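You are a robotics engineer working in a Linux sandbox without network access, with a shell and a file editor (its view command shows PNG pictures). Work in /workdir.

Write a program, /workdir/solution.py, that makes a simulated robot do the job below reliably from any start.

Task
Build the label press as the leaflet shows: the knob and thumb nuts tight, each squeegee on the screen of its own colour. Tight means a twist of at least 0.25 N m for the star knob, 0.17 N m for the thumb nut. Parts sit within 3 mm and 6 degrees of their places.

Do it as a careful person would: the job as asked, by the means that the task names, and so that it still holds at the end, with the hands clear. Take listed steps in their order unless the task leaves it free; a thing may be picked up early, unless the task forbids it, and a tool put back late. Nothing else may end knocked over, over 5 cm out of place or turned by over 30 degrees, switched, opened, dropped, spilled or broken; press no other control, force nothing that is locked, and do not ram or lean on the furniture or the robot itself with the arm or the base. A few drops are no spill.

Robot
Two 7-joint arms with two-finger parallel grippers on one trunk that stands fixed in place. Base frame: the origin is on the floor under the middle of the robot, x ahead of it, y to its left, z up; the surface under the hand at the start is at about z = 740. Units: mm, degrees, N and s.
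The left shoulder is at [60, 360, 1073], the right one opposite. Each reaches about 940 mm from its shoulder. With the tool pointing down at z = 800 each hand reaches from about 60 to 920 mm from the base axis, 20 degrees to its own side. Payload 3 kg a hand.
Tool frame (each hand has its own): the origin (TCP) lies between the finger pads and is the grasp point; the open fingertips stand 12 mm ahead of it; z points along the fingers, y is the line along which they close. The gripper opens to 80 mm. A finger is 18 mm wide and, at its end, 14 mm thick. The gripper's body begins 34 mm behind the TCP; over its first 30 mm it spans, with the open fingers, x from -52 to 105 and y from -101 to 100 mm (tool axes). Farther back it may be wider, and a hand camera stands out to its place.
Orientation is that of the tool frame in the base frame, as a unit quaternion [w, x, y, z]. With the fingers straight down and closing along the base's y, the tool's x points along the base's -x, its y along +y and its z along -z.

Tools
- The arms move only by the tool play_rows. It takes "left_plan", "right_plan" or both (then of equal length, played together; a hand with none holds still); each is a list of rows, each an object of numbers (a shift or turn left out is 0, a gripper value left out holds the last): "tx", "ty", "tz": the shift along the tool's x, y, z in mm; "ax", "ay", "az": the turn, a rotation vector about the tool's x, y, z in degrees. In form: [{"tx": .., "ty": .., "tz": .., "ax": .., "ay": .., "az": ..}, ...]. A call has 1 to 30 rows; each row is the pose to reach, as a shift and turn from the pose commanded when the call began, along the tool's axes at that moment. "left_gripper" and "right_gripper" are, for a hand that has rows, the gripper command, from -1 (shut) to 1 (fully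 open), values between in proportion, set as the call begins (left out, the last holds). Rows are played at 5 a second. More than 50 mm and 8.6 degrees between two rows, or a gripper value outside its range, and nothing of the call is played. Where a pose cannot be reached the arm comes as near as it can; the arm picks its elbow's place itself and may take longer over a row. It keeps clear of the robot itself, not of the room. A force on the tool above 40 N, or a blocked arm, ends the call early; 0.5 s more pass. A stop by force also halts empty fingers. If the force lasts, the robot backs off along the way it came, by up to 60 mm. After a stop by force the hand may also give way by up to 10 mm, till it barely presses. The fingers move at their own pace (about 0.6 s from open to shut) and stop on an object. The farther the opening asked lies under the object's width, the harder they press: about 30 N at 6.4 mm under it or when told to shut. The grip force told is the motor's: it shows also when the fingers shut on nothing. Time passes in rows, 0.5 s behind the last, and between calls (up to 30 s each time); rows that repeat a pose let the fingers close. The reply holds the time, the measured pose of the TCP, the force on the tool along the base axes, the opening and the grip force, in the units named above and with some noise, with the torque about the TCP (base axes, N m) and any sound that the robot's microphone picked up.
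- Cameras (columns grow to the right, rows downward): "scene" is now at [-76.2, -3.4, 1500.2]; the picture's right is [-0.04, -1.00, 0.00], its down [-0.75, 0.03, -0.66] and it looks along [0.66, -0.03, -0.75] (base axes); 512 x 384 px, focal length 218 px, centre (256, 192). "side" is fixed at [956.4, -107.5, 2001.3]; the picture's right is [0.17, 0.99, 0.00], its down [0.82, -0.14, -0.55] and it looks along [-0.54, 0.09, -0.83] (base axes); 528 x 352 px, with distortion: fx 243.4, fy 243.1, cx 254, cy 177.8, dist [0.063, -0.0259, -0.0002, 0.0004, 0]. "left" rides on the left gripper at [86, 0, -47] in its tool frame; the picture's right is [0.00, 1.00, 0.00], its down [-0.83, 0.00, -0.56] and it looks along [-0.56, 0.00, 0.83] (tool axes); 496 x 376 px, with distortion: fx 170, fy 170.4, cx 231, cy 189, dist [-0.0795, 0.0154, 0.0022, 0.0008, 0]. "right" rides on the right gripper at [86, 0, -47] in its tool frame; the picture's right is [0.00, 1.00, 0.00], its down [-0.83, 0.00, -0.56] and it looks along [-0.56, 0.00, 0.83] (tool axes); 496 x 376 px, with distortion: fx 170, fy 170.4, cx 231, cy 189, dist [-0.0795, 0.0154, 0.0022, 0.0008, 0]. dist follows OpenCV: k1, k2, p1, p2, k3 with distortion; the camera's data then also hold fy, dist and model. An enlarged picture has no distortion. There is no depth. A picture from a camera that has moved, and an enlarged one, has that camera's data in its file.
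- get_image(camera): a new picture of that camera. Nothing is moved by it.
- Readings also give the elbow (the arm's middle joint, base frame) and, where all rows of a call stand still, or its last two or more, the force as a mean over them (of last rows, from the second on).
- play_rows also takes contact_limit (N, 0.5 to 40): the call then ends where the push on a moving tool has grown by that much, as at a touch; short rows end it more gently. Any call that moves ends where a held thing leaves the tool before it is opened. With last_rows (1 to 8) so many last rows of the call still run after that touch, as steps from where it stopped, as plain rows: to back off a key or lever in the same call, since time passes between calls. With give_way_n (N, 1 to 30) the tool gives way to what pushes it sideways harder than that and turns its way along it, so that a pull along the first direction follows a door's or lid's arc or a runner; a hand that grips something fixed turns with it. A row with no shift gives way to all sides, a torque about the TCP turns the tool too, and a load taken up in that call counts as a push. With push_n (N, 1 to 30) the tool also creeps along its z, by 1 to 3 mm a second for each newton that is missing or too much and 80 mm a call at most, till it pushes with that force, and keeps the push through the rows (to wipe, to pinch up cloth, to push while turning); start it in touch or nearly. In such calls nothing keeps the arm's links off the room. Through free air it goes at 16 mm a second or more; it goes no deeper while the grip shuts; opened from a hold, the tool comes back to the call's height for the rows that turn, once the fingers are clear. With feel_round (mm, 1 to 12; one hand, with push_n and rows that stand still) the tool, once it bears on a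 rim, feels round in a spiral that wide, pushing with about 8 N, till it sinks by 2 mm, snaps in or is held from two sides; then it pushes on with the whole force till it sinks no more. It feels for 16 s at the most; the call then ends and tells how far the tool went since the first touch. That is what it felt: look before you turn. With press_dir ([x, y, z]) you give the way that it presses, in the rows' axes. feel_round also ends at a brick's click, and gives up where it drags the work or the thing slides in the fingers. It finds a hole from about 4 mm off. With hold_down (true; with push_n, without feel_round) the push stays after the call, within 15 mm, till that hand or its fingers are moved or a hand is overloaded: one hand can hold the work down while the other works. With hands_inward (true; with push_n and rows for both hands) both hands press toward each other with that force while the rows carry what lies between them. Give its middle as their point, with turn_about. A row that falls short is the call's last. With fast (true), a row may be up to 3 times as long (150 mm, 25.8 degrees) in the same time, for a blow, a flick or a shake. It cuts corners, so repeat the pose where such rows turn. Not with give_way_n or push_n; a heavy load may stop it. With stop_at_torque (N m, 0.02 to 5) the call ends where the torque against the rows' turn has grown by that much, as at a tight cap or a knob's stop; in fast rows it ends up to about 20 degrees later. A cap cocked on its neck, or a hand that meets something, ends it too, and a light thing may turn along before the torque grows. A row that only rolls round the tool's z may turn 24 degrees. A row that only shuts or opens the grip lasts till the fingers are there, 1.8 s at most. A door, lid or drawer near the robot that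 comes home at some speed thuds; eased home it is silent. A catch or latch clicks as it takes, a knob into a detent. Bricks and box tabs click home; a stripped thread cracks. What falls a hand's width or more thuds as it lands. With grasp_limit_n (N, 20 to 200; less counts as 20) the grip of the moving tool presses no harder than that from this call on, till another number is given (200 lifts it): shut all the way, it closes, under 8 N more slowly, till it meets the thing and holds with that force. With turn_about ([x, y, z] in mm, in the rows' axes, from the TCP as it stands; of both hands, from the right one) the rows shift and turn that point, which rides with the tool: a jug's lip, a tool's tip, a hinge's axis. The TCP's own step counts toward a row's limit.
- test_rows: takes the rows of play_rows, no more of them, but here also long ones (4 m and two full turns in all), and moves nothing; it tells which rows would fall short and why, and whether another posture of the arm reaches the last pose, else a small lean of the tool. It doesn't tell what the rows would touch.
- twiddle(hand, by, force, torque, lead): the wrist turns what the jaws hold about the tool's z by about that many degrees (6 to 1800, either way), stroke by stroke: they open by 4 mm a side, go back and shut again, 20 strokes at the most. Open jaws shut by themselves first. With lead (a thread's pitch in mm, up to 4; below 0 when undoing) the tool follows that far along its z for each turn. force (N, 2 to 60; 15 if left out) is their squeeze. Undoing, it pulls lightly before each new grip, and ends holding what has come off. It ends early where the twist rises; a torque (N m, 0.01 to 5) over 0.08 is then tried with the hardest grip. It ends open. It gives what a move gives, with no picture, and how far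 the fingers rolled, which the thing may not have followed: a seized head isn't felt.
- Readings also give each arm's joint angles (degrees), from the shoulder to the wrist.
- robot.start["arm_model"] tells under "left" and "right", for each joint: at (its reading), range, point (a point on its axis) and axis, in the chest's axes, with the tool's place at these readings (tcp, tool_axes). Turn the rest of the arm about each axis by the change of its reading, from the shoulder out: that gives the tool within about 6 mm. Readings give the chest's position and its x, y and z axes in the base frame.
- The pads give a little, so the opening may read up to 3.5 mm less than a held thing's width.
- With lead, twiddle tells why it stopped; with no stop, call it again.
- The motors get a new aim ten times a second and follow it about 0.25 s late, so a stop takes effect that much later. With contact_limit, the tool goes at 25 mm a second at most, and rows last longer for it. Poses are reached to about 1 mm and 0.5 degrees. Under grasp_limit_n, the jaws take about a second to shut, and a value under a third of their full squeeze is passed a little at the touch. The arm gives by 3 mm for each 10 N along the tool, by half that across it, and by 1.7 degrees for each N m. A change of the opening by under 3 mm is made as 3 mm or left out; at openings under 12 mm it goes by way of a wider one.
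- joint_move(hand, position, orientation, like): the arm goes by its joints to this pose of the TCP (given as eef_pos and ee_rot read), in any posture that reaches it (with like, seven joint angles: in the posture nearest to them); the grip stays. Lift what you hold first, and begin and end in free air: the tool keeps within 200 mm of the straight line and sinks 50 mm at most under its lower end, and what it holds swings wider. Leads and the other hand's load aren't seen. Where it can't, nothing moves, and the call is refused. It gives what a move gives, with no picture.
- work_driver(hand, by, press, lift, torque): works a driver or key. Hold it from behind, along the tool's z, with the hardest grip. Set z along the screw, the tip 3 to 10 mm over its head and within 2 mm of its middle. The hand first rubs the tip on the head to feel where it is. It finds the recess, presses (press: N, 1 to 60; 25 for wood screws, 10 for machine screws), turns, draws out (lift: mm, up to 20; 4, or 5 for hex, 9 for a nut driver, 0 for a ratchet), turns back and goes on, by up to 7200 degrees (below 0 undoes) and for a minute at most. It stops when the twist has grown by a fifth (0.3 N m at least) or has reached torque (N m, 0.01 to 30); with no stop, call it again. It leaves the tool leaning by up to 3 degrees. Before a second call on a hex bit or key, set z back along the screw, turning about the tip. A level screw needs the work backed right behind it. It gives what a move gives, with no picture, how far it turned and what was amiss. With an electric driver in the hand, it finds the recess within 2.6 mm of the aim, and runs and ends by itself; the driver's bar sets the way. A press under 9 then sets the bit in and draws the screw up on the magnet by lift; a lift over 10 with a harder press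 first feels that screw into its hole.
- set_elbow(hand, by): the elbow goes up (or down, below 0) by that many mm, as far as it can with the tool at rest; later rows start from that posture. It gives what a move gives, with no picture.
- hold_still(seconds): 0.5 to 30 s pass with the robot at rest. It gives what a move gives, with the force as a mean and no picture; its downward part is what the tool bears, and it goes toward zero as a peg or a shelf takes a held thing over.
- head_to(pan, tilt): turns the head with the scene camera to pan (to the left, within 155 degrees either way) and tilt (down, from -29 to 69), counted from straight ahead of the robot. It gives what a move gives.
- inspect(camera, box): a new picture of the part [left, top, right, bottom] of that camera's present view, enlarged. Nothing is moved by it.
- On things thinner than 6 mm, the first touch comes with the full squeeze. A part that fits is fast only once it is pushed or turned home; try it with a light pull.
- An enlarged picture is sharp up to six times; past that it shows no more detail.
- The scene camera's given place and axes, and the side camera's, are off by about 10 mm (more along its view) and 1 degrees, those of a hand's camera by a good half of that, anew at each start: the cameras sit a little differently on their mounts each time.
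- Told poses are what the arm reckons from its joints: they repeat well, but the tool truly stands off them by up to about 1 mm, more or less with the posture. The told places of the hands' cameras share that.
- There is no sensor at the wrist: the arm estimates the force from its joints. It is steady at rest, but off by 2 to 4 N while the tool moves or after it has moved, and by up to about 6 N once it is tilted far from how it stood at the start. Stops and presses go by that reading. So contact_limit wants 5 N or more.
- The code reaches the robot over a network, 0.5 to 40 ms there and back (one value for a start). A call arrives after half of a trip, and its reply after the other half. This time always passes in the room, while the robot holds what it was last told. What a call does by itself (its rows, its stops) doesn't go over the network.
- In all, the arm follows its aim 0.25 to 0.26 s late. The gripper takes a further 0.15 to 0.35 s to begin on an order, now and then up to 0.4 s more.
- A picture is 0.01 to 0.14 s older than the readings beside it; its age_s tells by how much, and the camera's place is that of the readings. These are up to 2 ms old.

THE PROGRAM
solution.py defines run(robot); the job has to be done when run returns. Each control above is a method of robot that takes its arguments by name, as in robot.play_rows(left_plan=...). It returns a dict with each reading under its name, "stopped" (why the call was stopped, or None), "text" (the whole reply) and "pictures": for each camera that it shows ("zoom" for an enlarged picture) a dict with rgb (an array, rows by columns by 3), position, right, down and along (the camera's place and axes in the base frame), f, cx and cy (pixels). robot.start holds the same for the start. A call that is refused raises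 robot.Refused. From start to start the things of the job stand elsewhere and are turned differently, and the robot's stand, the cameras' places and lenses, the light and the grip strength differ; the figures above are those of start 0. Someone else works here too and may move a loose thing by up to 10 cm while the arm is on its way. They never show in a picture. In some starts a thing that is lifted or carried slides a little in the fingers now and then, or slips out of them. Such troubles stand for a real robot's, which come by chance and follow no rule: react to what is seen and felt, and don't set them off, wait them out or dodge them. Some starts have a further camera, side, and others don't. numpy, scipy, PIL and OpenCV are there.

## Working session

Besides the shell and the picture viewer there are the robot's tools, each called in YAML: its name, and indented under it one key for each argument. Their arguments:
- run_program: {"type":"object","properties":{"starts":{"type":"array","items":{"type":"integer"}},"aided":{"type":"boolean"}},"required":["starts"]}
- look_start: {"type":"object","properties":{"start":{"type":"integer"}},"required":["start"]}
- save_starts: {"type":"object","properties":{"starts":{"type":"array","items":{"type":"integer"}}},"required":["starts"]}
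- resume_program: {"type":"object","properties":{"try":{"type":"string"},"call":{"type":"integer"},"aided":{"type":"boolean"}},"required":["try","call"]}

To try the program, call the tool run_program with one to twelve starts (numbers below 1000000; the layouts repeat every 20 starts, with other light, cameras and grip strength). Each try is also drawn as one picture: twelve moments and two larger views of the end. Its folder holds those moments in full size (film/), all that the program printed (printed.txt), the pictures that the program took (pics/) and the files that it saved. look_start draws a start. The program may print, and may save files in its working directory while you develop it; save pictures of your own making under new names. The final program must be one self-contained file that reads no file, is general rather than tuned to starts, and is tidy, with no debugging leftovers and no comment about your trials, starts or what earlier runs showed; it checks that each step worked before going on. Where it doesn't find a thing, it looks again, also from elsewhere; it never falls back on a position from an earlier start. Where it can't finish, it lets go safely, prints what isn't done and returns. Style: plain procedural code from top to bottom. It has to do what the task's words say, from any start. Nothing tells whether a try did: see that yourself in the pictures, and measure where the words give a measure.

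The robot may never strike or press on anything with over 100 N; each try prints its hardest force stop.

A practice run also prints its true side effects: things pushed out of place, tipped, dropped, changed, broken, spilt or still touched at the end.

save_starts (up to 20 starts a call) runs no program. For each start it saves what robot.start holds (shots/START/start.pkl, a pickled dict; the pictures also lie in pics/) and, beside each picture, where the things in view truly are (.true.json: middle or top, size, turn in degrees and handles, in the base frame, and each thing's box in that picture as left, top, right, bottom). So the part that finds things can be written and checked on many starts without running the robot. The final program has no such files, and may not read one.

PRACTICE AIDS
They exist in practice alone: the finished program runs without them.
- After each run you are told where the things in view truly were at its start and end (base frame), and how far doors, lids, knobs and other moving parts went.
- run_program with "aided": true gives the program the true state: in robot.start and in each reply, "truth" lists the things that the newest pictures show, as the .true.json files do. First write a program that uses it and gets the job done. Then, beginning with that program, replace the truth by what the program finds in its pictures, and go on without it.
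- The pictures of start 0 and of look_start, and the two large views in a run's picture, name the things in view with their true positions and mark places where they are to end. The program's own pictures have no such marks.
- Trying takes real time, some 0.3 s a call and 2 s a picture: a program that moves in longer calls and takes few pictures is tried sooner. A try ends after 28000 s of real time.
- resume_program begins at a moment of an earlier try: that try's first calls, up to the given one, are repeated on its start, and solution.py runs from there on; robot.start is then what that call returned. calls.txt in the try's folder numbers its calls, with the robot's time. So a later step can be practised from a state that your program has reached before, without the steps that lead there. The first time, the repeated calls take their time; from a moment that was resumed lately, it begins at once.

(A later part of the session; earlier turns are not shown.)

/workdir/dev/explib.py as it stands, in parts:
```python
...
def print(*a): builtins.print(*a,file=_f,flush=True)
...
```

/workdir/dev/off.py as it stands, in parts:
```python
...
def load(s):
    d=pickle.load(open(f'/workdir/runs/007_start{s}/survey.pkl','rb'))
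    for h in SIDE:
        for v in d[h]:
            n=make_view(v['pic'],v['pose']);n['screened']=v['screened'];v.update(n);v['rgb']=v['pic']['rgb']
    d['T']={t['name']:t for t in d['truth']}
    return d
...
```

```bash
cd /workdir; cat src/p80_handle.py src/p90_run.py
```

```text
# ---------------------------------------------------------------- measuring and taking

def outline_of(name, pose, border=6.0):
    """Points round the posed part that a picture of it should take in."""
    points = edges_of(SOLIDS[kind_of(name)], np.array([1.0, 1.0, 1e4]), 12.0)[0]
    points = np.vstack([points, points * (1, 1, 0)])
    return apply(pose, points + border * unit(points - points.mean(0)))


def measure(views, name, reach, shifts=((0, 0, 0),)):
    """Measures the part where it is thought to be, or shifted from there so. Gives the share of its edges met."""
    spread = (reach, reach, 0.1 if len(views) == 1 else 1.5, 0.05, 0.05, reach)
    starts = [shifted(state["pose"][name], shift) for shift in shifts]
    trials = [refine(views, shown_solids(name, pose), pose, spread, others_than(name), frame(middle_of(name, pose)), reach)
              for pose in starts]
    pose, support = max(trials, key=lambda trial: trial[1])
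    if support > 0.45:
        set_pose(name, pose, moving_with(name) if name in ("base", "hub") else [name])
    return support


def reach_for(hand, name, grip, width):
    """Takes the open jaws down round the part, checking from two sides where it is."""
    pose, state["width"] = state["pose"][name], width
    set_jaws(hand, jaws_for(width))
    above = look_down(hand, apply(pose, grip[:3, 3] * (1, 1, 0.5)), heading_of(pose @ grip), outline_of(name, pose, 12))
    if measure([above], name, 3.0) < 0.45:
        raise Trouble(f"the {name} is not where it was")
    hover = (HEIGHT[kind_of(name)] - grip[2, 3] + (42 if is_fallen(pose) else 22)) * UP
    travel(hand, shifted(state["pose"][name] @ grip, hover))
    close = photograph(hand, outline_of(name, state["pose"][name], 9))
    if not is_fallen(pose):
        sight = unit((state["pose"][name] - above["pose"])[:3, 3])
        measure([above, close], name, 2.0, np.outer((0, -4.5, 4.5, -9, 9), sight))
    if UNSEEN < measure([close], name, 2.0 if is_fallen(pose) else 1.0) < 0.45:
        raise Trouble(f"the {name} is not where it was")
    goal = state["pose"][name] @ grip
    move_exactly(hand, shifted(goal, hover))
    if not lower(hand, goal[2, 3], 3.0) and miss_of(hand, goal)[0] > 3:
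        raise Trouble(f"something is in the way at the {name}")


def shut_on(hand, name):
    if abs(set_jaws(hand, 0) - state["width"] + 1) > 4:
        raise Trouble(f"the {name} is not between the jaws")


def note_hold(hand, name):
    """Looks where the part lies in the shut jaws."""
    last = state["pose"][name]
    view = photograph(hand, outline_of(name, last))
    pose, support = refine([view], shown_solids(name, last), last, (0.3, 2, 0.3, 0.1, 0.1, 3), others_than(name),
                           flat(*view["tool"][:3, 3], heading_of(view["tool"])))
    state["in hand"] = inv(view["tool"]) @ (pose if support > 0.4 else last)


def holding(hand):
    return bool(state["held"]) and reading(hand, "gripper_width") > state["width"] - 5


def lift(hand, name):
    note_hold(hand, name)
    state.update(held=name, taken_at=tool_of(hand))
    del state["pose"][name]
    move(hand, shifted(tool_of(hand), 30 * UP), 8.0)
    rise(hand)


def is_on_thread(name):
    pose = inv(seat_of(name)) @ state["pose"][name]
    return (kind_of(name) in THREAD_PITCH and norm(pose[:2, 3]) < 2.5 and abs(pose[2, 3]) < ENGAGED[kind_of(name)]
            and not is_fallen(pose))


def plan_grip(hand, name):
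    """Chooses how to take the part. Gives the grip, its width and whether the part must then be set down anew.

    Off the boards other things may stand about, so there the hand leans as little as it can.
    """
    kind, pose, on_thread = kind_of(name), state["pose"][name], is_on_thread(name)
    on_board = abs(lowest_level(name, pose) - BOARD_Z) < 2.5

    def fitting(grip, width):
        lean = 180 - tilt_of(grip)
        return best_turn(hand, name, grip, width)[0] + lean / 20 if lean < 62 else np.inf

    def setting_down(grip, _):
        return (tilt_left(grip) if on_board and kind not in HOLDER else 180 - tilt_of(pose @ grip)) / 10

    choice = None
    if not is_fallen(pose):
        ways = GRIPS[kind][1:] if on_thread and kind == "nut" else GRIPS[kind]
        choice = choose_grip(hand, name, plain_grips(ways), fitting)
    if not choice and on_board and kind in HOLDER:
        choice = choose_grip(hand, name, leaning_grips(name), fitting)
    if choice:
        return *choice, False
    choice = None if on_thread else choose_grip(hand, name, leaning_grips(name), setting_down)
    if choice:
        return *choice, True
    raise Trouble(f"there is no room to grip the {name}")


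def take(hand, name):
    """Grips the part and lifts it, unless it is on its thread already."""
    on_thread = is_on_thread(name)
    grip, width, state["to set down"] = plan_grip(hand, name)
    state["tried"].append(state["pose"][name] @ grip)
    reach_for(hand, name, grip, width)
    shut_on(hand, name)
    if not on_thread:
        lift(hand, name)


def let_go(hand):
    set_jaws(hand, jaws_for(state["width"]))
    state["held"] = None
    move(hand, shifted(tool_of(hand), 25 * UP), 6.0)
    rise(hand)


def set_down(hand, tool):
    """Lowers the held part till it touches, with the tool at this pose."""
    name = state["held"]
    above = shifted(tool, (ENTRY[kind_of(name)] + 15) * UP)
    travel(hand, above)
    move_exactly(hand, above)
    lower(hand, tool[2, 3] - 1, 2.0)
    state["held"], state["pose"][name] = None, tool @ state["in hand"]


# ---------------------------------------------------------------- fitting

def entry_of(name):
    """The place where the part meets its pins or its hole."""
    return apply(seat_of(name), (0, 46 * (kind_of(name) == "screen"), 0.7 * ENTRY[kind_of(name)]))


def measure_carrier(hand, name, yaw):
    """Measures, from above the seat, the part that carries this one. Returns the picture."""
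    carrier = PLAN[name][1]
    for again in (False, True):
        if again:
            find_press(hand)
        view = look_down(hand, entry_of(name), yaw, ring_round(entry_of(name), 70))
        if measure([view], carrier, 3.0, [(0, 0, 0), *ring_round(0, 6.0)[::2]]) > 0.45:
            return view
    raise Trouble(f"the {carrier} is not where it was")


def line_up(hand, name):
    """Brings the held part just over its seat. Returns the tool's level with the part seated."""
    turn = best_turn(hand, name, inv(state["in hand"]), state["width"])[1]

    def seated():
        return seat_of(name) @ turn @ inv(state["in hand"])

    above = measure_carrier(hand, name, heading_of(seated()))
    hover = (ENTRY[kind_of(name)] + 14) * UP
    travel(hand, shifted(seated(), hover))
    measure([above, photograph(hand, ring_round(entry_of(name), 50))], PLAN[name][1], 1.5)
    move_exactly(hand, shifted(seated(), hover))
    return seated()[2, 3]


def pose_on_seat(hand, name):
    """Looks for the part on or just over its seat. Gives its pose on the seat, or None."""
    kind, seat = kind_of(name), seat_of(name)
    view = photograph(hand, outline_of(name, seat, 12))
    view["screened"] = view["screened"][:1]
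    yaws = TRIAL_YAWS.get(kind, (0,))
    trials = [refine([view], SOLIDS[kind], seat @ flat(0, 0, z, yaw), (0.6, 0.6, 2, 2, 2, 2 * len(yaws)), others_than(name))
              for z in np.arange(0, min(ENTRY[kind], 20) + 2, 3.5) for yaw in yaws]
    pose, support = max(trials, key=lambda trial: trial[1])
    return inv(seat) @ pose if support > PROOF.get(kind, 0.55) else None


def is_engaged(hand, name, level):
    """Whether the part has gone on far enough; it may have sunk in the fingers, so a high stop gets a look."""
    if not holding(hand):
        raise Trouble(f"the {name} slipped")
    if tool_of(hand)[2, 3] - level < ENGAGED[kind_of(name)]:
        return True
    pose = pose_on_seat(hand, name)
    return pose is not None and pose[2, 3] < ENGAGED[kind_of(name)]


def insert(hand, name):
    """Lowers the held part on to its seat, and feels for the way in if it stops short."""
    level = line_up(hand, name)
    lower(hand, level + SLIDE.get(name, -1.5), 1.5)
    if not is_engaged(hand, name, level):
        act("play_rows", **{hand + "_plan": [{"tz": 0.0}] * 2}, push_n=8, feel_round=3,
            press_dir=(-tool_of(hand)[2, :3]).tolist())
        settle()
        if not is_engaged(hand, name, level):
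            raise Trouble(f"the {name} did not go on")
    state["held"], state["pose"][name] = None, seat_of(name)


def centre_jaws(hand, name, height):
    goal = pointing_down(apply(seat_of(name), (0, 0, height)), heading_of(tool_of(hand)))
    if miss_of(hand, goal)[0] > 0.9 or miss_of(hand, goal)[1] > 0.7:
        move_exactly(hand, goal)


def twiddle(hand, name, by, force, torque):
    """Tells if the twist reached the torque."""
    stopped = act("twiddle", hand=hand, by=by, force=force, torque=torque, lead=THREAD_PITCH[kind_of(name)])["stopped"]
    if stopped and "torque" not in stopped:
        raise Trouble(f"turning the {name}, {stopped}")
    return bool(stopped)


def tighten_knob(hand):
    """Screws the knob down till the twist rises, then gives it a harder turn with the deepest grip."""
    tight = twiddle(hand, "knob", 360, 15, 0.34)
    for _ in range(7):
        if not tight:
            centre_jaws(hand, "knob", 17.5)
            tight = twiddle(hand, "knob", 720, 15, 0.34)
    if not tight:
        raise Trouble("the knob does not get tight")
    for _ in range(2):
        centre_jaws(hand, "knob", 15.3)
        if twiddle(hand, "knob", 90, 60, 0.52):
            break


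def take_fresh_hold(hand, name, degrees):
    """Opens the jaws only a little, since the knob is close by, turns the hand back so far and shuts them again."""
    if set_jaws(hand, state["width"] + 7) < state["width"] + 4:
        raise Trouble("the jaws did not open")
    roll(hand, -degrees, -1.0)
    centre_jaws(hand, name, 19.0)
    shut_on(hand, name)


def tighten_nut(hand, name):
    """Runs the nut down in long strokes, then tries the twist with the jaws across the hub's arm, clear of the knob."""
    roll(hand, twist_of(hand, tool_of(hand)) + 120, 1.0)
    for strokes in (10, 2, 2, 2, 2):
        for _ in range(strokes):
            take_fresh_hold(hand, name, 120 - twist_of(hand, tool_of(hand)))
            roll(hand, twist_of(hand, tool_of(hand)) + 120, 1.0)
        take_fresh_hold(hand, name, 40 + (yaw_of(seat_of(name)) + 70 - heading_of(tool_of(hand))) % 180)
        if twiddle(hand, name, 40, 60, 0.22):
            return
    raise Trouble(f"the {name} does not get tight")


def put_on(hand, name, anew):
    """One go at the part; with anew, a part that is still held is first put back. Tells if it was put on."""
    if not state["held"]:
        take(hand, name)
    elif anew:
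        set_down(hand, state["taken_at"])
        return False
    if state["to set down"]:
        set_down(hand, pose_to_set_down(hand, name))
        return False
    if state["held"]:
        insert(hand, name)
    if name == "knob":
        tighten_knob(hand)
    elif kind_of(name) == "nut":
        tighten_nut(hand, name)
    return True


def check_seated(hand, name, spot):
    """Tells if the part, last known at this spot, is on its seat. If it isn't, finds out where it is."""
    yaw, found = heading_of(tool_of(hand)), None
    for turn in (0, 60, -60) if norm((spot - seat_of(name)[:3, 3])[:2]) < 90 else ():
        state["pose"][name] = seat_of(name)
        if turn:
            measure_carrier(hand, name, yaw + turn)
        pose = pose_on_seat(hand, name)
        if pose is not None:
            if pose[2, 3] < 2.3 and (name != "hub" or abs(yaw_of(pose)) < 4):
                state["pose"][name] = seat_of(name)
                return True
            found = seat_of(name) @ flat(*pose[:3, 3], yaw_of(pose))
    if found is None:
        search(hand, name, spot)
    else:
        state["pose"][name] = found
    return False


def fit(name):
    """Puts the part on and checks it, and takes it up again wherever it ends if that did not work."""
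    hand, loose, may_be_done = PLAN[name][0], False, False
    state["tried"] = []
    for attempt in range(20):
        try:
            if not loose:
                may_be_done = False
                may_be_done = put_on(hand, name, attempt % 3 == 2)
            spot = state["pose"].setdefault(name, frame(tool_of(hand)[:3, 3]))[:3, 3]
            let_go(hand)
            if check_seated(hand, name, spot) and may_be_done:
                state["fitted"].append(name)
                return
            loose = False
        except Trouble as trouble:
            print(f"{name}: {trouble}")
            act("hold_still", seconds=2.0)
            loose = not holding(hand)
            may_be_done |= name not in state["pose"] and kind_of(name) not in THREAD_PITCH
    raise Trouble(f"the {name} could not be fitted")


# ---------------------------------------------------------------- the job

def find_parts(hand):
    views = calibrate(hand)
    names = [name for name in PLAN if PLAN[name][0] == hand]
    for name in sorted(names, key=lambda name: -RADIUS[kind_of(name)]):
        if not locate(views, name, tray_middle(hand), 220, rests_of(name)[:1]):
            search(hand, name, tray_middle(hand))
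        state["home"][name] = np.r_[state["pose"][name][:2, 3], BOARD_Z]
        if kind_of(name) in HOLDER:
            state["pose"][name + "-holder"] = flat(*state["home"][name], yaw_of(state["pose"][name]))
    park(hand)
    return views


def slide_base(handle, goal):
    """Hooks the open jaws over the base's peg or post and draws it to this place."""
    pull = (goal - apply(state["pose"]["base"], handle)) * (1, 1, 0)
    yaw = np.degrees(np.arctan2(pull[1], pull[0])) - yaw_of(state["pose"]["base"])
    choice = choose_grip("right", "base", plain_grips([(handle, 22, (yaw + 90, yaw - 90))]), lambda *_: 0.0)
    if not choice:
        raise Trouble("there is no room to take hold of the base")
    try:
        reach_for("right", "base", *choice)
        pull = (goal - tool_of("right")[:3, 3]) * (1, 1, 0)
        move("right", shifted(tool_of("right"), pull + 8 * unit(pull)), 5.0)
        move("right", shifted(tool_of("right"), -7 * unit(pull)), 3.0)
    except Trouble as trouble:
        print("base:", trouble)
    let_go("right")


def draw_base_near():
    """Slides the base to where both hands reach all round the press and no screen will hang over the squeegees."""
    search("right", "base", np.array([620.0, 0.0]))
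    yaw = yaw_of(state["pose"]["base"])
    rack = min(state["pose"][f"{colour} squeegee"][1, 3] for colour in COLOURS)
    goal = flat(575, min(10, rack - 203), TABLE_Z, np.clip(-78, yaw - 25, yaw + 25)) @ flat(0, -POST[1], 0)
    for _ in range(8):
        astray = [handle for handle in BASE_HANDLES
                  if norm((apply(goal, handle) - apply(state["pose"]["base"], handle))[:2]) > 6]
        if not astray:
            break
        slide_base(astray[0], apply(goal, astray[0]))
        search("right", "base", goal[:3, 3])


def prepare():
    park("left")
    locate_leaflet(find_parts("right") + find_parts("left"))
    draw_base_near()


def build():
    for name, (hand, _, _) in PLAN.items():
        other = "left" if hand == "right" else "right"
        if tool_of(other)[2, 3] < 1000:
            park(other)
        fit(name)


def clear_hands():
    """Puts a part that is still held back where it was taken, and parks both hands."""
    if state["held"]:
        hand = PLAN[state["held"]][0]
        set_down(hand, state["taken_at"])
        let_go(hand)
    for hand in SIDE:
        park(hand)


def run(robot):
    state.update(robot=robot, readings=robot.start, settled=True, mount={}, wide={}, wood={}, pose={}, home={},
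                 fitted=["base"], tried=[], held=None, width=70.0)
    state["start tool"] = {hand: tool_of(hand) for hand in SIDE}
    for steps in ((prepare, build), (clear_hands,)):
        try:
            for step in steps:
                step()
        except Trouble as trouble:
            print("Stopped:", trouble)
    missing = [name for name in PLAN if name not in state["fitted"]]
    print("Not done: " + ", ".join(missing) if missing else "The label press is built.")
```

```bash
cd /workdir; cat dev/wrap.py; cat dev/sum.sh
```

```text
# ======================= development wrapper =======================
import pickle as _pk, time as _tm, traceback as _tb, os as _os, builtins as _bi
np.set_printoptions(suppress=True, linewidth=200, precision=2)
_log = open("log.txt", "w", buffering=1)
_D = {"calls": 0, "pics": 0, "truth": {}}
def _fmt(a):
    if isinstance(a, np.ndarray) and a.shape == (4, 4):
        return "<" + " ".join(f"{v:.2f}" for v in a[:3, 3]) + " | " + " ".join(f"{v:.2f}" for v in Rotation.from_matrix(a[:3, :3]).as_rotvec(degrees=True)) + ">"
    if isinstance(a, (float, np.floating)): return f"{a:.2f}"
    if isinstance(a, (list, tuple)) and len(a) and isinstance(a[0], float): return str(np.round(a, 2))
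    return str(a)
def note(*a):
    _bi.print(f"[{_D['calls']}|{state['readings'].get('clock', 0):.0f}]", *map(_fmt, a), file=_log)
def print(*a):
    note("PRINT", *a)
    if str(a[0])[:7] in ("Stopped", "Not don", "The lab"): _bi.print(*[str(x)[:150] for x in a])
def _tail(r): return [l for l in r["text"].split("head pan")[-1].splitlines()[1:] if l.strip()]
_act = act
def act(name, **k):
    try:
        r = _act(name, **k)
    except Exception as e:
        note("REFUSED", name, e); raise
    _D["calls"] += 1
    h = k.get("hand") or ("left" if "left_plan" in k else "right")
    if reading(h, "finger_force") > 5: _D["grip"] = reading(h, "finger_force")
    if name == "twiddle":
        seat = seat_of(_D["part"])[:3, 3] if _D.get("part") in PLAN else 0
        note("twiddle", k["by"], k.get("force"), k.get("torque"), _tail(r), tool_of(h)[:3, 3] - seat, round(wrap(heading_of(tool_of(h)) - (yaw_of(seat_of(_D["part"])) if _D.get("part") in PLAN else 0))), reading(h, "gripper_width"), "grip", _D.get("grip"))
    elif "push_n" in k: note("FEEL", _tail(r), r["stopped"], tool_of(h), reading(h, "wrist_force"))
    elif name == "joint_move": note("  swing", h)
    elif r.get("stopped"):
        note("  stopped", name, r["stopped"][:90], tool_of(h)[:3, 3], *([] if "contact_limit" in k else [reading(h, "wrist_force"), reading(h, "joint angles"), r["stopped"][90:]]))
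    snd = [l for l in r["text"].splitlines() if "heard" in l.lower() or "sound" in l.lower()]
    if snd: note("  SOUND", snd)
    if r.get("truth"): _D["truth"] = r["truth"]
    if "zoom" in r.get("pictures", {}): _D["rgb"] = r["pictures"]["zoom"]["rgb"]
    return r
_photograph = photograph
_os.makedirs("v", exist_ok=True)
def photograph(hand, points):
    v = _photograph(hand, points)
    _D["pics"] += 1; v["id"] = _D["pics"]; v["rgb"] = _D["rgb"]; v["truth"] = _D["truth"]
    n = state.get("held") or _D.get("part") or "base"
    if n and _D["truth"]:
        c = [t for t in _D["truth"] if all(w in t["name"] for w in (["nut"] if "nut" in n else n.split()))]
        if c:
            t = min(c, key=lambda t: norm(np.array(t["centre"]) - v["tool"][:3, 3]))
            note("   true", v["id"], t["name"], t["centre"], t["yaw"], "tilt", t["tilt"], "in tool", apply(inv(v["tool"]), t["centre"]), "held" if state.get("held") else "")
    _pk.dump(dict({k: x for k, x in v.items() if k not in ("image", "rgb")}, png=cv2.imencode(".png", v["rgb"])[1], part=_D.get("part"), state={k: x for k, x in state.items() if k not in ("robot", "readings", "wide")}), open(f"v/{v['id']}.pkl", "wb"))
    return v
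_refine = refine
_fits = open("fits.pkl", "wb")
def _record(views, solids, pose, spread, others, axes, reach, p, s):
    kind = next((k for k, x in SOLIDS.items() if x[-1] is solids[-1]), "?")
    ax = pose if axes is None else axes
    note("   fit", kind, [v["id"] for v in views], f"sup {s:.2f}", "d", inv(ax) @ p @ inv(pose) @ ax, "at", p[:3, 3], round(yaw_of(p), 1), "tilt", round(np.degrees(np.arccos(min(1, p[2, 2])))))
    _pk.dump(dict(kind=kind, ids=[v["id"] for v in views], start=pose, pose=p, support=s, spread=spread, axes=axes, reach=reach, solids=solids, others=others, screened=[v["screened"] for v in views], poses=[v["pose"] for v in views]), _fits); _fits.flush()
def refine(views, solids, pose, spread, others=(), axes=None, reach=2.0):
    p, s = _refine(views, solids, pose, spread, others, axes, reach)
    a = (views, solids, pose, spread, others, axes, reach, p, s)
    if "many" in _D: _D["many"].append(a)
    else: _record(*a)
    return p, s
def _quiet(f):
    def g(*a):
        _D["many"] = []
        try: r = f(*a)
        finally: M = _D.pop("many")
        for m in sorted(M, key=lambda m: m[-1])[-(2 if f.__name__ == "locate" else 1):]: _record(*m)
        if f.__name__ == "pose_on_seat": note("height", a[1], "sup", max(m[-1] for m in M), r)
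        elif f.__name__ == "locate": note("locate", a[1], r, state["pose"].get(a[1]))
        return r
    return g
pose_on_seat = _quiet(pose_on_seat); locate = _quiet(locate); measure = _quiet(measure)
_is_engaged = is_engaged
def is_engaged(hand, name, level):
    note("engaged?", name, tool_of(hand)[2, 3] - level, reading(hand, "wrist_force"))
    return _is_engaged(hand, name, level)
_roll, _set_jaws = roll, set_jaws
def roll(hand, degrees, sink):
    _roll(hand, degrees, sink)
    if sink > 9: _D["roll"] = (round(degrees), tool_of(hand)[:3, 3] - seat_of(_D["part"])[:3, 3], reading(hand, "torque")[2], reading(hand, "wrist_force"), reading(hand, "finger_force"))
def set_jaws(hand, opening):
    w = _set_jaws(hand, opening)
    if "roll" in _D:
        d, p, t, f, g = _D.pop("roll"); note("  roll", d, "twist", t - reading(hand, "torque")[2], "grip", g, "at", p, "F", f - np.array(reading(hand, "wrist_force")))
    return w
_slide_base = slide_base
def slide_base(handle, goal):
    note("SLIDE", handle[1], (goal - apply(state["pose"]["base"], handle))[:2]); _slide_base(handle, goal)
def _save(tag):
    note("== state", tag)
    _pk.dump({k: x for k, x in state.items() if k not in ("robot", "readings")}, open(f"state_{_D['calls']}.pkl", "wb"))
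_fit = fit
def fit(name):
    if name in state["fitted"]: return
    _save(name)
    if name == STOP_AT: raise Trouble("dev stop")
    _D["part"] = name
    return _fit(name)
_prepare = prepare
def prepare():
    if RESUME:
        state.update(_pk.load(open(RESUME, "rb"))); _D["calls"] = int(RESUME.split("_")[-1][:-4]); state["settled"] = False
    else:
        _prepare()
_run = run
def run(robot):
    t = _tm.process_time()
    _D["seed"] = int(abs(sum(robot.start["left_eef_pos"]) * 10))
    try:
        _run(robot)
    except Exception:
        note(_tb.format_exc()); _bi.print(_tb.format_exc()[-600:])
    note("end; cpu", _tm.process_time() - t, "pics", _D["pics"])
_plan_grip = plan_grip
def plan_grip(hand, name):
    r = _plan_grip(hand, name); P = state["pose"][name]
    note("PLAN", name, "tilt", round(tilt_of(P)), "low", round(lowest_level(name, P), 1), "lean", round(180 - tilt_of(P @ r[0])), "set down" if r[2] else "direct")
    return r
_set_down = set_down
def set_down(hand, tool):
    n = state["held"]; _set_down(hand, tool)
    note("SETDOWN", n, "tilt", round(tilt_of(state["pose"][n])), "short", tool_of(hand)[2, 3] - tool[2, 3])
#!/bin/bash
# usage: sum.sh RUN : troubles and nut checks per start
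for d in /workdir/runs/$1_*; do echo "--- ${d##*_} $(tail -1 $d/log.txt | cut -c1-60)"
grep -E "PRINT|SETDOWN|SOUND|REFUSED|Traceback|Error" $d/log.txt | grep -v "label press is built" | sed -E 's/<.*>//; s/; the commanded.*//; s/was stopped in row [0-9]+ \((left|right) hand\)//' | cut -c1-120 | head -${2:-8}
echo "feel: $(awk '/== state/{n=$(NF-1)"_"$NF} /FEEL/{printf "%s ", n}' $d/log.txt | sed 's/state_//g')| nuts: $(sed -n '/== state red nut/,$p' $d/log.txt | grep -E 'twiddle [0-9]' | sed -E "s/.*fingers rolled: ([0-9]+)\.0', 'strokes: ([0-9])'(, 'stopped)?.*/\1\/\2\3/; s/, 'stopped/!/" | tr '\n' ' ') grip $(grep -m1 -E 'twiddle 40' $d/log.txt | awk '{print $NF}')"
done
```

```bash
cd /workdir; grep -n -B12 -A14 "40 N\|stopped.*force" runs/028_start61/log.txt | cut -c1-230 | head -70; ls runs/028_start69 | head -50 | tr '\n' ' '
```

```text
260-[441|702] PLAN collar tilt 0 low 749.00 lean 0 direct
261-[445|708]    true 85 white collar [ 544. -265.  753.] -90.00 tilt 0 in tool [ 62.39  -3.26 156.26] 
262-[445|708]    fit collar [85] sup 1.00 d <0.07 -0.26 0.04 | 0.00 -0.00 -0.01> at [ 544.42 -265.56  749.05] -0.00 tilt 0
263-[449|713]    true 86 white collar [ 544. -265.  753.] -90.00 tilt 0 in tool [-0.68  1.9  27.4 ] 
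264-[449|713]    fit collar [85, 86] sup 0.99 d <0.24 0.30 -3.55 | 0.00 -0.01 -0.00> at [ 544.28 -265.49  749.98] -0.00 tilt 0
265-[449|713]    fit collar [86] sup 1.00 d <-0.11 0.07 0.03 | 0.00 -0.01 -0.00> at [ 544.18 -265.42  750.  ] -0.00 tilt 0
266-[456|721]    true 87 white collar [ 544. -265.  753.] -90.00 tilt 0 in tool [ 0.08 -0.3  10.2 ] 
267-[456|721]    fit collar [87] sup 1.00 d <-0.12 0.54 -0.05 | 0.00 -0.01 -0.16> at [ 543.8  -265.01  749.95] -0.20 tilt 0
268-[461|728]    true 88 white collar [600.  64. 900.] -53.00 tilt 0 in tool [ 0.21  0.52 10.1 ] held
269-[461|728]    fit hub [88] sup 0.91 d <0.16 -0.26 -0.04 | 0.00 -0.00 0.14> at [577.21  -1.98 793.98] -83.30 tilt 0
270-[465|732]    true 89 white collar [578.  -2. 865.] -53.00 tilt 0 in tool [ 0.47 -0.45 10.8 ] held
271-[465|732]    fit hub [88, 89] sup 0.85 d <-0.21 0.33 0.22 | -0.04 0.02 0.07> at [577.    -1.66 794.2 ] -83.20 tilt 0
272:[472|743]   stopped play_rows stopped in row 27 (right hand): the force on the tool changed by as much as was asked; the [577.4  -0.9 837.5]
273-[473|744] engaged? collar 0.05 [-0.5 -1.4 -0.8]
274-[478|749]    true 90 white collar [577.  -1. 827.] -53.00 tilt 0 in tool [-0.19 -0.06 82.9 ] 
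275-[478|749]    fit collar [90] sup 0.98 d <-0.07 0.10 -3.34 | -0.24 -0.31 0.00> at [577.09  -1.6  824.36] -83.20 tilt 0
276-[478|749] height collar sup 0.98 <-0.07 0.10 0.16 | -0.24 -0.31 0.00>
277-[478|749] == state knob
278-[478|749] PLAN knob tilt 0 low 749.00 lean 0 direct
279-[482|756]    true 91 star knob [ 538. -340.  759.] -90.00 tilt 0 in tool [ 62.99  -3.84 149.75] 
280-[482|756]    fit knob [91] sup 0.99 d <0.26 0.11 0.03 | 0.00 -0.00 2.75> at [ 539.06 -340.44  749.04] -0.30 tilt 0
281-[486|760]    true 92 star knob [ 538. -340.  759.] -90.00 tilt 0 in tool [-0.02  0.78 31.9 ] 
282-[486|760]    fit knob [91, 92] sup 0.81 d <-0.09 0.34 -2.94 | 0.01 -0.00 -0.00> at [ 538.72 -340.47  750.58] -0.30 tilt 0
283-[486|760]    fit knob [92] sup 0.91 d <-0.21 0.13 -0.03 | 0.01 -0.01 0.07> at [ 538.51 -340.34  750.55] -0.20 tilt 0
284-[497|773]    true 93 star knob [ 538. -340.  759.] -90.00 tilt 0 in tool [-0.14 -0.07  6.8 ] 
285-[497|773]    fit knob [93] sup 0.92 d <-0.29 0.37 -0.08 | -0.00 -0.09 -0.10> at [ 538.06 -340.39  750.47] -0.30 tilt 0
286-[502|780]    true 94 star knob [629.  44. 904.] -113.00 tilt 0 in tool [ 0.46 -0.28  6.3 ] held
287-[502|780]    fit base [94] sup 0.90 d <0.28 -0.15 0.01 | -0.00 -0.01 -0.24> at [527.65  -7.67 741.49] -83.50 tilt 0
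288-[506|783]    true 95 star knob [578.  -2. 871.] -114.00 tilt 0 in tool [ 0.24 -0.36  6.3 ] held
289-[506|783]    fit base [94, 95] sup 0.91 d <-0.51 0.00 -0.02 | -0.00 -0.01 0.13> at [527.15  -7.66 741.47] -83.40 tilt 0
290:[509|789]   stopped play_rows stopped in row 17 (right hand): the force on the tool changed by as much as was asked; the [576.4  -1.6 855. ]
291-[510|790] engaged? knob 7.67 [-0.9 -0.9 -0.1]
292-[511|819] twiddle 360 15 0.34 ['fingers rolled: 360.0', 'strokes: 4'] [-0.96  0.02 21.5 ] 119 57.40 grip 43.80
293-[514|876] twiddle 720 15 0.34 ['fingers rolled: 720.0', 'strokes: 6'] [-0.16  0.32 14.6 ] 119 58.00 grip 43.80
294-[519|934] twiddle 720 15 0.34 ['fingers rolled: 720.0', 'strokes: 6'] [-0.36  0.42 14.6 ] 119 56.90 grip 43.80
295-[522|987] twiddle 720 15 0.34 ['fingers rolled: 421.0', 'strokes: 7', 'stopped: the twist at the wrist rose to the torque asked for'] [ 0.74  0.32 15.8 ] 88 57.40 grip 43.80
296-[525|1003] twiddle 90 60 0.52 ['fingers rolled: 10.0', 'strokes: 2', 'stopped: the twist at the wrist rose to the torque asked for'] [-0.66  0.42 15.8 ] 77 55.10 grip 43.80
297-[530|1008]    true 96 star knob [576.  -2. 841.] -143.00 tilt 0 in tool [-0.07 -0.6  69.1 ] 
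298-[530|1008]    fit knob [96] sup 0.92 d <-0.33 0.02 0.14 | 0.19 -0.01 10.70> at [576.63  -1.62 832.14] -52.70 tilt 0
299-[530|1008] height knob sup 0.92 <-0.31 -0.10 0.14 | 0.19 0.02 30.70>
300-[531|1013] == state red screen
301-[531|1013] PLAN red screen tilt 0 low 749.00 lean 0 direct
302-[536|1022]    true 97 red label screen [693. 305. 762.] -91.00 tilt 0 in tool [ 39.49  -0.68 148.18] 
303-[536|1022]    fit screen [97] sup 0.74 d <0.39 0.28 -0.06 | -0.00 -0.01 0.00> at [692.27 305.88 748.93] -90.80 tilt 0
304-[540|1026]    true 98 red label screen [693. 305. 762.] -91.00 tilt 0 in tool [-29.6   0.2  36. ] 
--
365-[671|1213]    true 120 blue label screen [566.  93. 814.] -173.00 tilt 0 in tool [-30.33  -0.47  95.29] 
366-[671|1213]    fit screen [120] sup 0.73 d <-0.27 0.01 -0.69 | -0.22 0.08 0.14> at [565.98  93.26 799.95] -173.00 tilt 0
367-[671|1213] height blue screen sup 0.73 <-0.27 0.01 -0.69 | -0.22 0.08 0.14>
368-[673|1220]   swing left
369-[673|1220] == state red nut
370-[673|1220] PLAN red nut tilt 0 low 749.00 lean 0 direct
371-[677|1226]    fit nut [121] sup 0.77 d <-0.18 0.17 0.01 | 0.00 0.00 -0.00> at [ 471.08 -410.09  749.01] -0.00 tilt 0
372-[681|1230]    fit nut [121, 122] sup 0.84 d <0.20 0.17 -3.16 | -0.00 0.00 0.00> at [ 470.9  -410.17  750.33] 0.00 tilt 0
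373-[681|1230]    fit nut [122] sup 0.88 d <0.02 0.02 -0.02 | -0.00 0.00 0.00> at [ 470.92 -410.15  750.3 ] 0.00 tilt 0
374-[688|1238]    fit nut [123] sup 0.92 d <0.33 -0.63 0.17 | -0.00 0.01 -0.20> at [ 471.52 -410.53  750.48] -0.20 tilt 0
375-[693|1246]    fit hub [124] sup 0.88 d <0.23 0.81 0.06 | 0.00 -0.00 -0.28> at [577.39  -1.27 792.68] -83.40 tilt 0
376-[697|1249]    fit hub [124, 125] sup 0.86 d <-0.35 -0.38 1.43 | 0.00 -0.02 -0.07> at [577.05  -1.64 794.11] -83.50 tilt 0
377:[700|1255]   stopped play_rows stopped in row 15 (right hand): the force on the tool changed by as much as was asked; the [584.1 -65.5 832.6]
378-[701|1256] engaged? red nut 5.89 [-0.5 -0.7 -0.4]
379-[754|1376] twiddle 40 60 0.22 ['fingers rolled: 0.0', 'strokes: 2', 'stopped: the twist at the wrist rose to the torque asked for'] [-0.58  0.24 18.81] 110 36.20 grip 43.90
380-[759|1381]    fit nut [126] sup 0.80 d <0.63 -0.36 0.22 | 1.46 -0.58 -0.00> at [584.95 -65.53 812.31] 6.50 tilt 2
381-[759|1381] height red nut sup 0.80 <0.63 -0.36 0.22 | 1.46 -0.58 -0.00>
382-[759|1381] == state yellow nut
383-[759|1381] PLAN yellow nut tilt 0 low 749.00 lean 0 direct
384-[763|1389]    fit nut [127] sup 0.76 d <0.36 0.02 0.01 | 0.00 -0.00 -0.00> at [ 471.96 -339.98  749.02] 0.00 tilt 0
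385-[767|1392]    fit nut [127, 128] sup 0.74 d <-0.15 0.10 0.78 | -0.00 -0.00 -0.00> at [ 471.8  -339.87  749.8 ] -0.00 tilt 0
386-[767|1392]    fit nut [128] sup 0.89 d <-0.22 0.38 -0.01 | -0.00 0.00 0.00> at [ 471.59 -339.5   749.79] -0.00 tilt 0
387-[774|1400]    fit nut [129] sup 0.92 d <0.12 -0.42 0.06 | -0.00 0.00 -0.04> at [ 471.9  -339.81  749.85] -0.00 tilt 0
388-[779|1407]    fit hub [130] sup 0.87 d <-0.44 -0.92 -0.05 | 0.00 0.01 0.03> at [576.6   -2.56 794.06] -83.50 tilt 0
calls.txt film.png fits.pkl log.txt printed.txt solution.py state_244.pkl state_277.pkl state_312.pkl state_345.pkl state_378.pkl v 
```

```bash
cd /workdir; sed -n '/== state red screen/,$p' runs/028_start69/log.txt | grep -E "== state|true|PRINT|FEEL|twiddle|height" | cut -c1-200 | grep -v " held" | head -90
```

```text
[497|947] == state red screen
[502|956]    true 89 red label screen [713. 297. 762.] -92.00 tilt 0 in tool [ 31.23   1.05 147.73] 
[506|959]    true 90 red label screen [713. 297. 762.] -92.00 tilt 0 in tool [-29.79  -0.07  35.44] 
[513|969]    true 91 red label screen [713. 297. 763.] -92.00 tilt 0 in tool [-30.72  -0.28   0.68] 
[535|998]    true 94 red label screen [ 588. -106.  814.] 6.00 tilt 0 in tool [-29.52   0.09  96.22] 
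[535|998] height red screen sup 0.81 <0.65 -0.04 -0.66 | -0.60 0.16 0.05>
[535|998] == state yellow screen
[539|1005]    true 95 yellow label screen [551. 420. 762.] -92.00 tilt 0 in tool [ 30.83   0.56 149.18] 
[543|1008]    true 96 yellow label screen [551. 420. 762.] -92.00 tilt 0 in tool [-29.32  -0.28  35.5 ] 
[552|1020]    true 97 yellow label screen [551. 420. 762.] -92.00 tilt 0 in tool [-30.13  -0.02   2.54] 
[571|1049]    true 100 yellow label screen [672.  -1. 814.] 96.00 tilt 0 in tool [-30.19  -0.45  96.12] 
[571|1049] height yellow screen sup 0.86 <0.15 0.03 -0.64 | -0.60 0.14 -0.25>
[571|1049] == state black screen
[576|1059]    true 101 black label screen [717. 415. 762.] -92.00 tilt 0 in tool [ 32.21   0.5  147.47] 
[580|1062]    true 102 black label screen [717. 415. 762.] -92.00 tilt 0 in tool [-30.56   0.08  35.98] 
[587|1072]    true 103 black label screen [717. 415. 763.] -92.00 tilt 0 in tool [-30.7    0.09   2.49] 
[605|1098]    true 106 black label screen [482. -22. 814.] -83.00 tilt 0 in tool [-30.22   0.37  96.27] 
[605|1098] height black screen sup 0.72 <0.49 -0.08 -0.15 | -0.21 -0.15 0.25>
[605|1098] == state blue screen
[609|1104]    true 107 blue label screen [547. 302. 762.] -92.00 tilt 0 in tool [ 31.22  -0.05 147.64] 
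[613|1108]    true 108 blue label screen [547. 302. 762.] -92.00 tilt 0 in tool [-31.53   0.41  36.11] 
[620|1118]    true 109 blue label screen [547. 302. 763.] -92.00 tilt 0 in tool [-30.42  -0.29   0.26] 
[641|1150]    true 112 blue label screen [567.  83. 814.] -174.00 tilt 0 in tool [-28.73  -0.08  95.67] 
[641|1150] height blue screen sup 0.72 <-0.44 -0.09 -0.97 | -0.14 -0.16 -0.05>
[643|1158] == state red nut
[730|1318] twiddle 40 60 0.22 ['fingers rolled: 1.0', 'strokes: 2', 'stopped: the twist at the wrist rose to the torque asked for'] [-0.24 -0.19 18.54] 108 36.40 grip 32.90
[735|1323] height red nut sup 0.81 <-0.04 -0.63 0.63 | 0.64 -0.64 -0.00>
[735|1323] == state yellow nut
[826|1490] twiddle 40 60 0.22 ['fingers rolled: 1.0', 'strokes: 2', 'stopped: the twist at the wrist rose to the torque asked for'] [ 0.23 -0.15 18.58] -82 37.40 grip 33.00
[831|1495] height yellow nut sup 0.84 <0.00 0.52 0.33 | 1.73 -0.77 -0.00>
[831|1495] == state black nut
[920|1655] twiddle 40 60 0.22 ['fingers rolled: 2.0', 'strokes: 2', 'stopped: the twist at the wrist rose to the torque asked for'] [ 0.25  0.18 18.58] 104 37.10 grip 33.40
[925|1660] height black nut sup 0.81 <0.09 -0.40 0.10 | 0.50 -0.12 0.00>
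[925|1660] == state blue nut
[1014|1823] twiddle 40 60 0.22 ['fingers rolled: 17.0', 'strokes: 2', 'stopped: the twist at the wrist rose to the torque asked for'] [ 0.01 -0.09 18.79] -88 37.10 grip 33.20
[1019|1828] height blue nut sup 0.86 <0.18 0.65 0.85 | 0.08 -1.03 0.00>
[1020|1832] == state red squeegee
[1024|1838]    true 137 red label squeegee [747. 200. 769.] -2.00 tilt 0 in tool [ 62.2    0.6  140.65] 
[1028|1841]    true 138 red label squeegee [747. 200. 769.] -2.00 tilt 0 in tool [ 0.22  0.26 41.  ] 
[1037|1851]    true 139 red label squeegee [747. 200. 769.] -2.00 tilt 0 in tool [ 0.18 -0.22 14.8 ] 
[1055|1875]    true 142 red label squeegee [ 594. -174.  835.] 6.00 tilt 0 in tool [-0.27 -0.02 74.21] 
[1055|1875] height red squeegee sup 0.95 <0.11 -0.34 0.50 | 0.21 0.44 0.26>
[1055|1875] == state yellow squeegee
[1059|1880]    true 143 yellow label squeegee [507. 207. 769.] -2.00 tilt 0 in tool [ 62.     0.69 142.07] 
[1063|1883]    true 144 yellow label squeegee [507. 207. 769.] -2.00 tilt 0 in tool [-0.47 -0.62 41.09] 
[1070|1892]    true 145 yellow label squeegee [507. 207. 769.] -2.00 tilt 0 in tool [ 0.29 -0.01 15.2 ] 
[1088|1916]    true 148 yellow label squeegee [739.   1. 835.] -85.00 tilt 0 in tool [-0.24 -0.33 75.1 ] 
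[1088|1916] height yellow squeegee sup 0.99 <-0.16 -0.66 0.65 | -0.23 0.01 0.18>
[1088|1916] == state black squeegee
[1092|1921]    true 149 black label squeegee [667. 202. 769.] -2.00 tilt 0 in tool [ 62.     0.57 141.04] 
[1096|1924]    true 150 black label squeegee [667. 202. 769.] -2.00 tilt 0 in tool [-0.79  0.51 41.1 ] 
[1103|1933]    true 151 black label squeegee [667. 202. 769.] -2.00 tilt 0 in tool [ 1.39 -0.32 12.4 ] 
[1117|1955] PRINT black squeegee: the black screen is not where it was
[1130|1975] PRINT black squeegee: the black screen is not where it was
[1147|1998]    true 160 black label squeegee [667. 202. 769.] -1.00 tilt 0 in tool [-14.38  -0.14 207.76] 
[1150|2002]    true 161 black label squeegee [667. 202. 769.] -1.00 tilt 0 in tool [-17.32  -0.1  206.87] 
[1153|2010]    true 162 black label squeegee [667. 202. 769.] -1.00 tilt 0 in tool [ -2.54  -0.69 140.9 ] 
[1156|2014]    true 163 black label squeegee [667. 202. 769.] -1.00 tilt 0 in tool [ -2.1    0.92 141.39] 
[1159|2017]    true 164 black label squeegee [667. 202. 769.] -1.00 tilt 0 in tool [ -1.34   0.9  140.6 ] 
[1164|2028]    true 165 black label squeegee [667. 202. 769.] -1.00 tilt 0 in tool [ 61.61  -0.19 141.2 ] 
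[1168|2031]    true 166 black label squeegee [667. 202. 769.] -1.00 tilt 0 in tool [-0.51 -0.27 41.2 ] 
[1175|2040]    true 167 black label squeegee [667. 202. 769.] -1.00 tilt 0 in tool [-0.4   0.18 15.5 ] 
[1189|2062] PRINT black squeegee: the black screen is not where it was
[1202|2082] PRINT black squeegee: the black screen is not where it was
[1216|2108]    true 176 black label squeegee [668. 202. 769.] -1.00 tilt 0 in tool [-18.52  -0.04 206.76] 
[1219|2112]    true 177 black label squeegee [668. 202. 769.] -1.00 tilt 0 in tool [-17.36  -0.23 207.05] 
[1222|2118]    true 178 black label squeegee [668. 202. 769.] -1.00 tilt 0 in tool [ -3.06   1.14 141.19] 
[1225|2122]    true 179 black label squeegee [668. 202. 769.] -1.00 tilt 0 in tool [ -1.18   0.11 141.01] 
[1228|2126]    true 180 black label squeegee [668. 202. 769.] -1.00 tilt 0 in tool [ -1.35  -1.56 140.7 ] 
[1232|2132]    true 181 black label squeegee [668. 202. 769.] -1.00 tilt 0 in tool [ 63.07   0.23 140.62] 
[1236|2136]    true 182 black label squeegee [668. 202. 769.] -1.00 tilt 0 in tool [-0.58 -0.73 40.69] 
[1243|2145]    true 183 black label squeegee [668. 202. 769.] -1.00 tilt 0 in tool [ 0.29  0.25 14.7 ] 
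[1257|2167] PRINT black squeegee: the black screen is not where it was
[1270|2188] PRINT black squeegee: the black screen is not where it was
[1283|2208]    true 192 black label squeegee [668. 202. 769.] -1.00 tilt 0 in tool [-15.57   0.91 206.36] 
[1286|2212]    true 193 black label squeegee [668. 202. 769.] -1.00 tilt 0 in tool [-17.65   0.42 207.3 ] 
[1289|2218]    true 194 black label squeegee [668. 202. 769.] -1.00 tilt 0 in tool [ -2.63  -0.73 141.11] 
[1292|2222]    true 195 black label squeegee [668. 202. 769.] -1.00 tilt 0 in tool [ -3.06  -0.53 140.68] 
[1295|2226]    true 196 black label squeegee [668. 202. 769.] -1.00 tilt 0 in tool [ -3.2   -0.15 141.29] 
[1300|2237]    true 197 black label squeegee [668. 202. 769.] -1.00 tilt 0 in tool [ 62.32   0.44 140.8 ] 
[1304|2240]    true 198 black label squeegee [668. 202. 769.] -1.00 tilt 0 in tool [-1.46 -0.63 41.19] 
[1311|2249]    true 199 black label squeegee [668. 202. 769.] -1.00 tilt 0 in tool [-0.05  0.69 15.  ] 
[1325|2271] PRINT black squeegee: the black screen is not where it was
[1338|2291] PRINT black squeegee: the black screen is not where it was
[1352|2318]    true 208 black label squeegee [668. 202. 769.] -1.00 tilt 0 in tool [-16.9   -0.04 206.8 ] 
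[1355|2322]    true 209 black label squeegee [668. 202. 769.] -1.00 tilt 0 in tool [-18.67   0.55 206.89] 
[1358|2329]    true 210 black label squeegee [668. 202. 769.] -1.00 tilt 0 in tool [ -2.63   0.38 141.3 ] 
[1361|2333]    true 211 black label squeegee [668. 202. 769.] -1.00 tilt 0 in tool [ -1.9    0.32 141.1 ] 
[1364|2336]    true 212 black label squeegee [668. 202. 769.] -1.00 tilt 0 in tool [ -2.24   0.89 140.8 ] 
[1368|2342]    true 213 black label squeegee [668. 202. 769.] -1.00 tilt 0 in tool [ 62.92  -0.95 141.03] 
```

```bash
cd /workdir; cat > dev/skew.py <<'E'
import pickle,sys,glob,os
for run in sys.argv[1:]:
    print(run)
    last={}
    for i in sorted(int(os.path.basename(f)[:-4]) for f in glob.glob(f'runs/{run}/v/*.pkl')):
        v=pickle.load(open(f'runs/{run}/v/{i}.pkl','rb'))
        for t in v['truth']:
            if ('screen' in t['name'] or 'hub' in t['name']) and 790<t['centre'][2]<820:
                key=(tuple(t['centre']),t['yaw'])
                if last.get(t['name'])!=key:
                    last[t['name']]=key
                    print(' ',i,v['part'],'|',t['name'],t['centre'],t['yaw'],t['tilt'])
E
python3 dev/skew.py 028_start69 028_start73; grep -n "stopped play_rows" runs/028_start61/log.txt | grep -v "as much as was asked" | cut -c1-400
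```

```text
028_start69
  70 hub | cross hub [577.0, -12.0, 808.0] -84.0 0
  88 knob | cross hub [577.0, -11.0, 808.0] -84.0 0
  94 red screen | red label screen [588.0, -106.0, 814.0] 6.0 0
  100 yellow screen | yellow label screen [672.0, -1.0, 814.0] 96.0 0
  106 black screen | black label screen [482.0, -22.0, 814.0] -83.0 0
  112 blue screen | blue label screen [567.0, 83.0, 814.0] -174.0 0
  118 red nut | black label screen [482.0, -23.0, 814.0] -83.0 0
  118 red nut | red label screen [587.0, -107.0, 814.0] 6.0 0
  124 yellow nut | cross hub [577.0, -12.0, 808.0] -84.0 0
  124 yellow nut | yellow label screen [673.0, -3.0, 814.0] 95.0 0
  130 black nut | black label screen [481.0, -19.0, 814.0] -87.0 0
  130 black nut | red label screen [587.0, -108.0, 814.0] 6.0 0
  136 blue nut | yellow label screen [673.0, -4.0, 814.0] 95.0 0
  136 blue nut | blue label screen [564.0, 84.0, 814.0] -171.0 0
028_start73
  70 hub | cross hub [574.0, 7.0, 808.0] -77.0 0
  76 pin | cross hub [575.0, 7.0, 808.0] -76.0 0
  88 knob | cross hub [574.0, 7.0, 808.0] -76.0 0
  94 red screen | red label screen [598.0, -85.0, 814.0] 15.0 0
  100 yellow screen | yellow label screen [667.0, 31.0, 814.0] 104.0 0
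  106 black screen | black label screen [482.0, -16.0, 814.0] -76.0 0
  112 blue screen | blue label screen [551.0, 100.0, 814.0] -165.0 0
  118 red nut | red label screen [598.0, -86.0, 814.0] 14.0 0
  118 red nut | yellow label screen [667.0, 30.0, 814.0] 104.0 0
  118 red nut | blue label screen [551.0, 100.0, 814.0] -166.0 0
  124 yellow nut | yellow label screen [669.0, 28.0, 814.0] 101.0 0
  124 yellow nut | blue label screen [551.0, 99.0, 814.0] -166.0 0
  137 black nut | cross hub [575.0, 7.0, 808.0] -76.0 0
  137 black nut | black label screen [480.0, -14.0, 814.0] -79.0 0
  137 black nut | blue label screen [552.0, 99.0, 814.0] -166.0 0
  143 blue nut | cross hub [574.0, 7.0, 808.0] -76.0 0
  143 blue nut | red label screen [597.0, -86.0, 814.0] 14.0 0
  143 blue nut | blue label screen [551.0, 100.0, 814.0] -166.0 0
196:[321|535]   stopped play_rows stopped in row 4 (right hand): the held thing left the tool; the commanded pose is now the [ 544.7 -194.3  871.4] [-0.8 -1.3 -1.3] [ 47.4  14.9 -27.6 135.1  13.5  32.  -50.8]  measured one
428:[1045|1891]   stopped play_rows stopped in row 1 (left hand): the force on the tool passed its limit at 40 N (the readings [727.2 208.2 782.7] [-1.2  0.3  1. ] [ 8.  46.6  5.5 93.5 -6.2 40.  15.6]  are from after the stop); the commanded pose is now the measured one
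```

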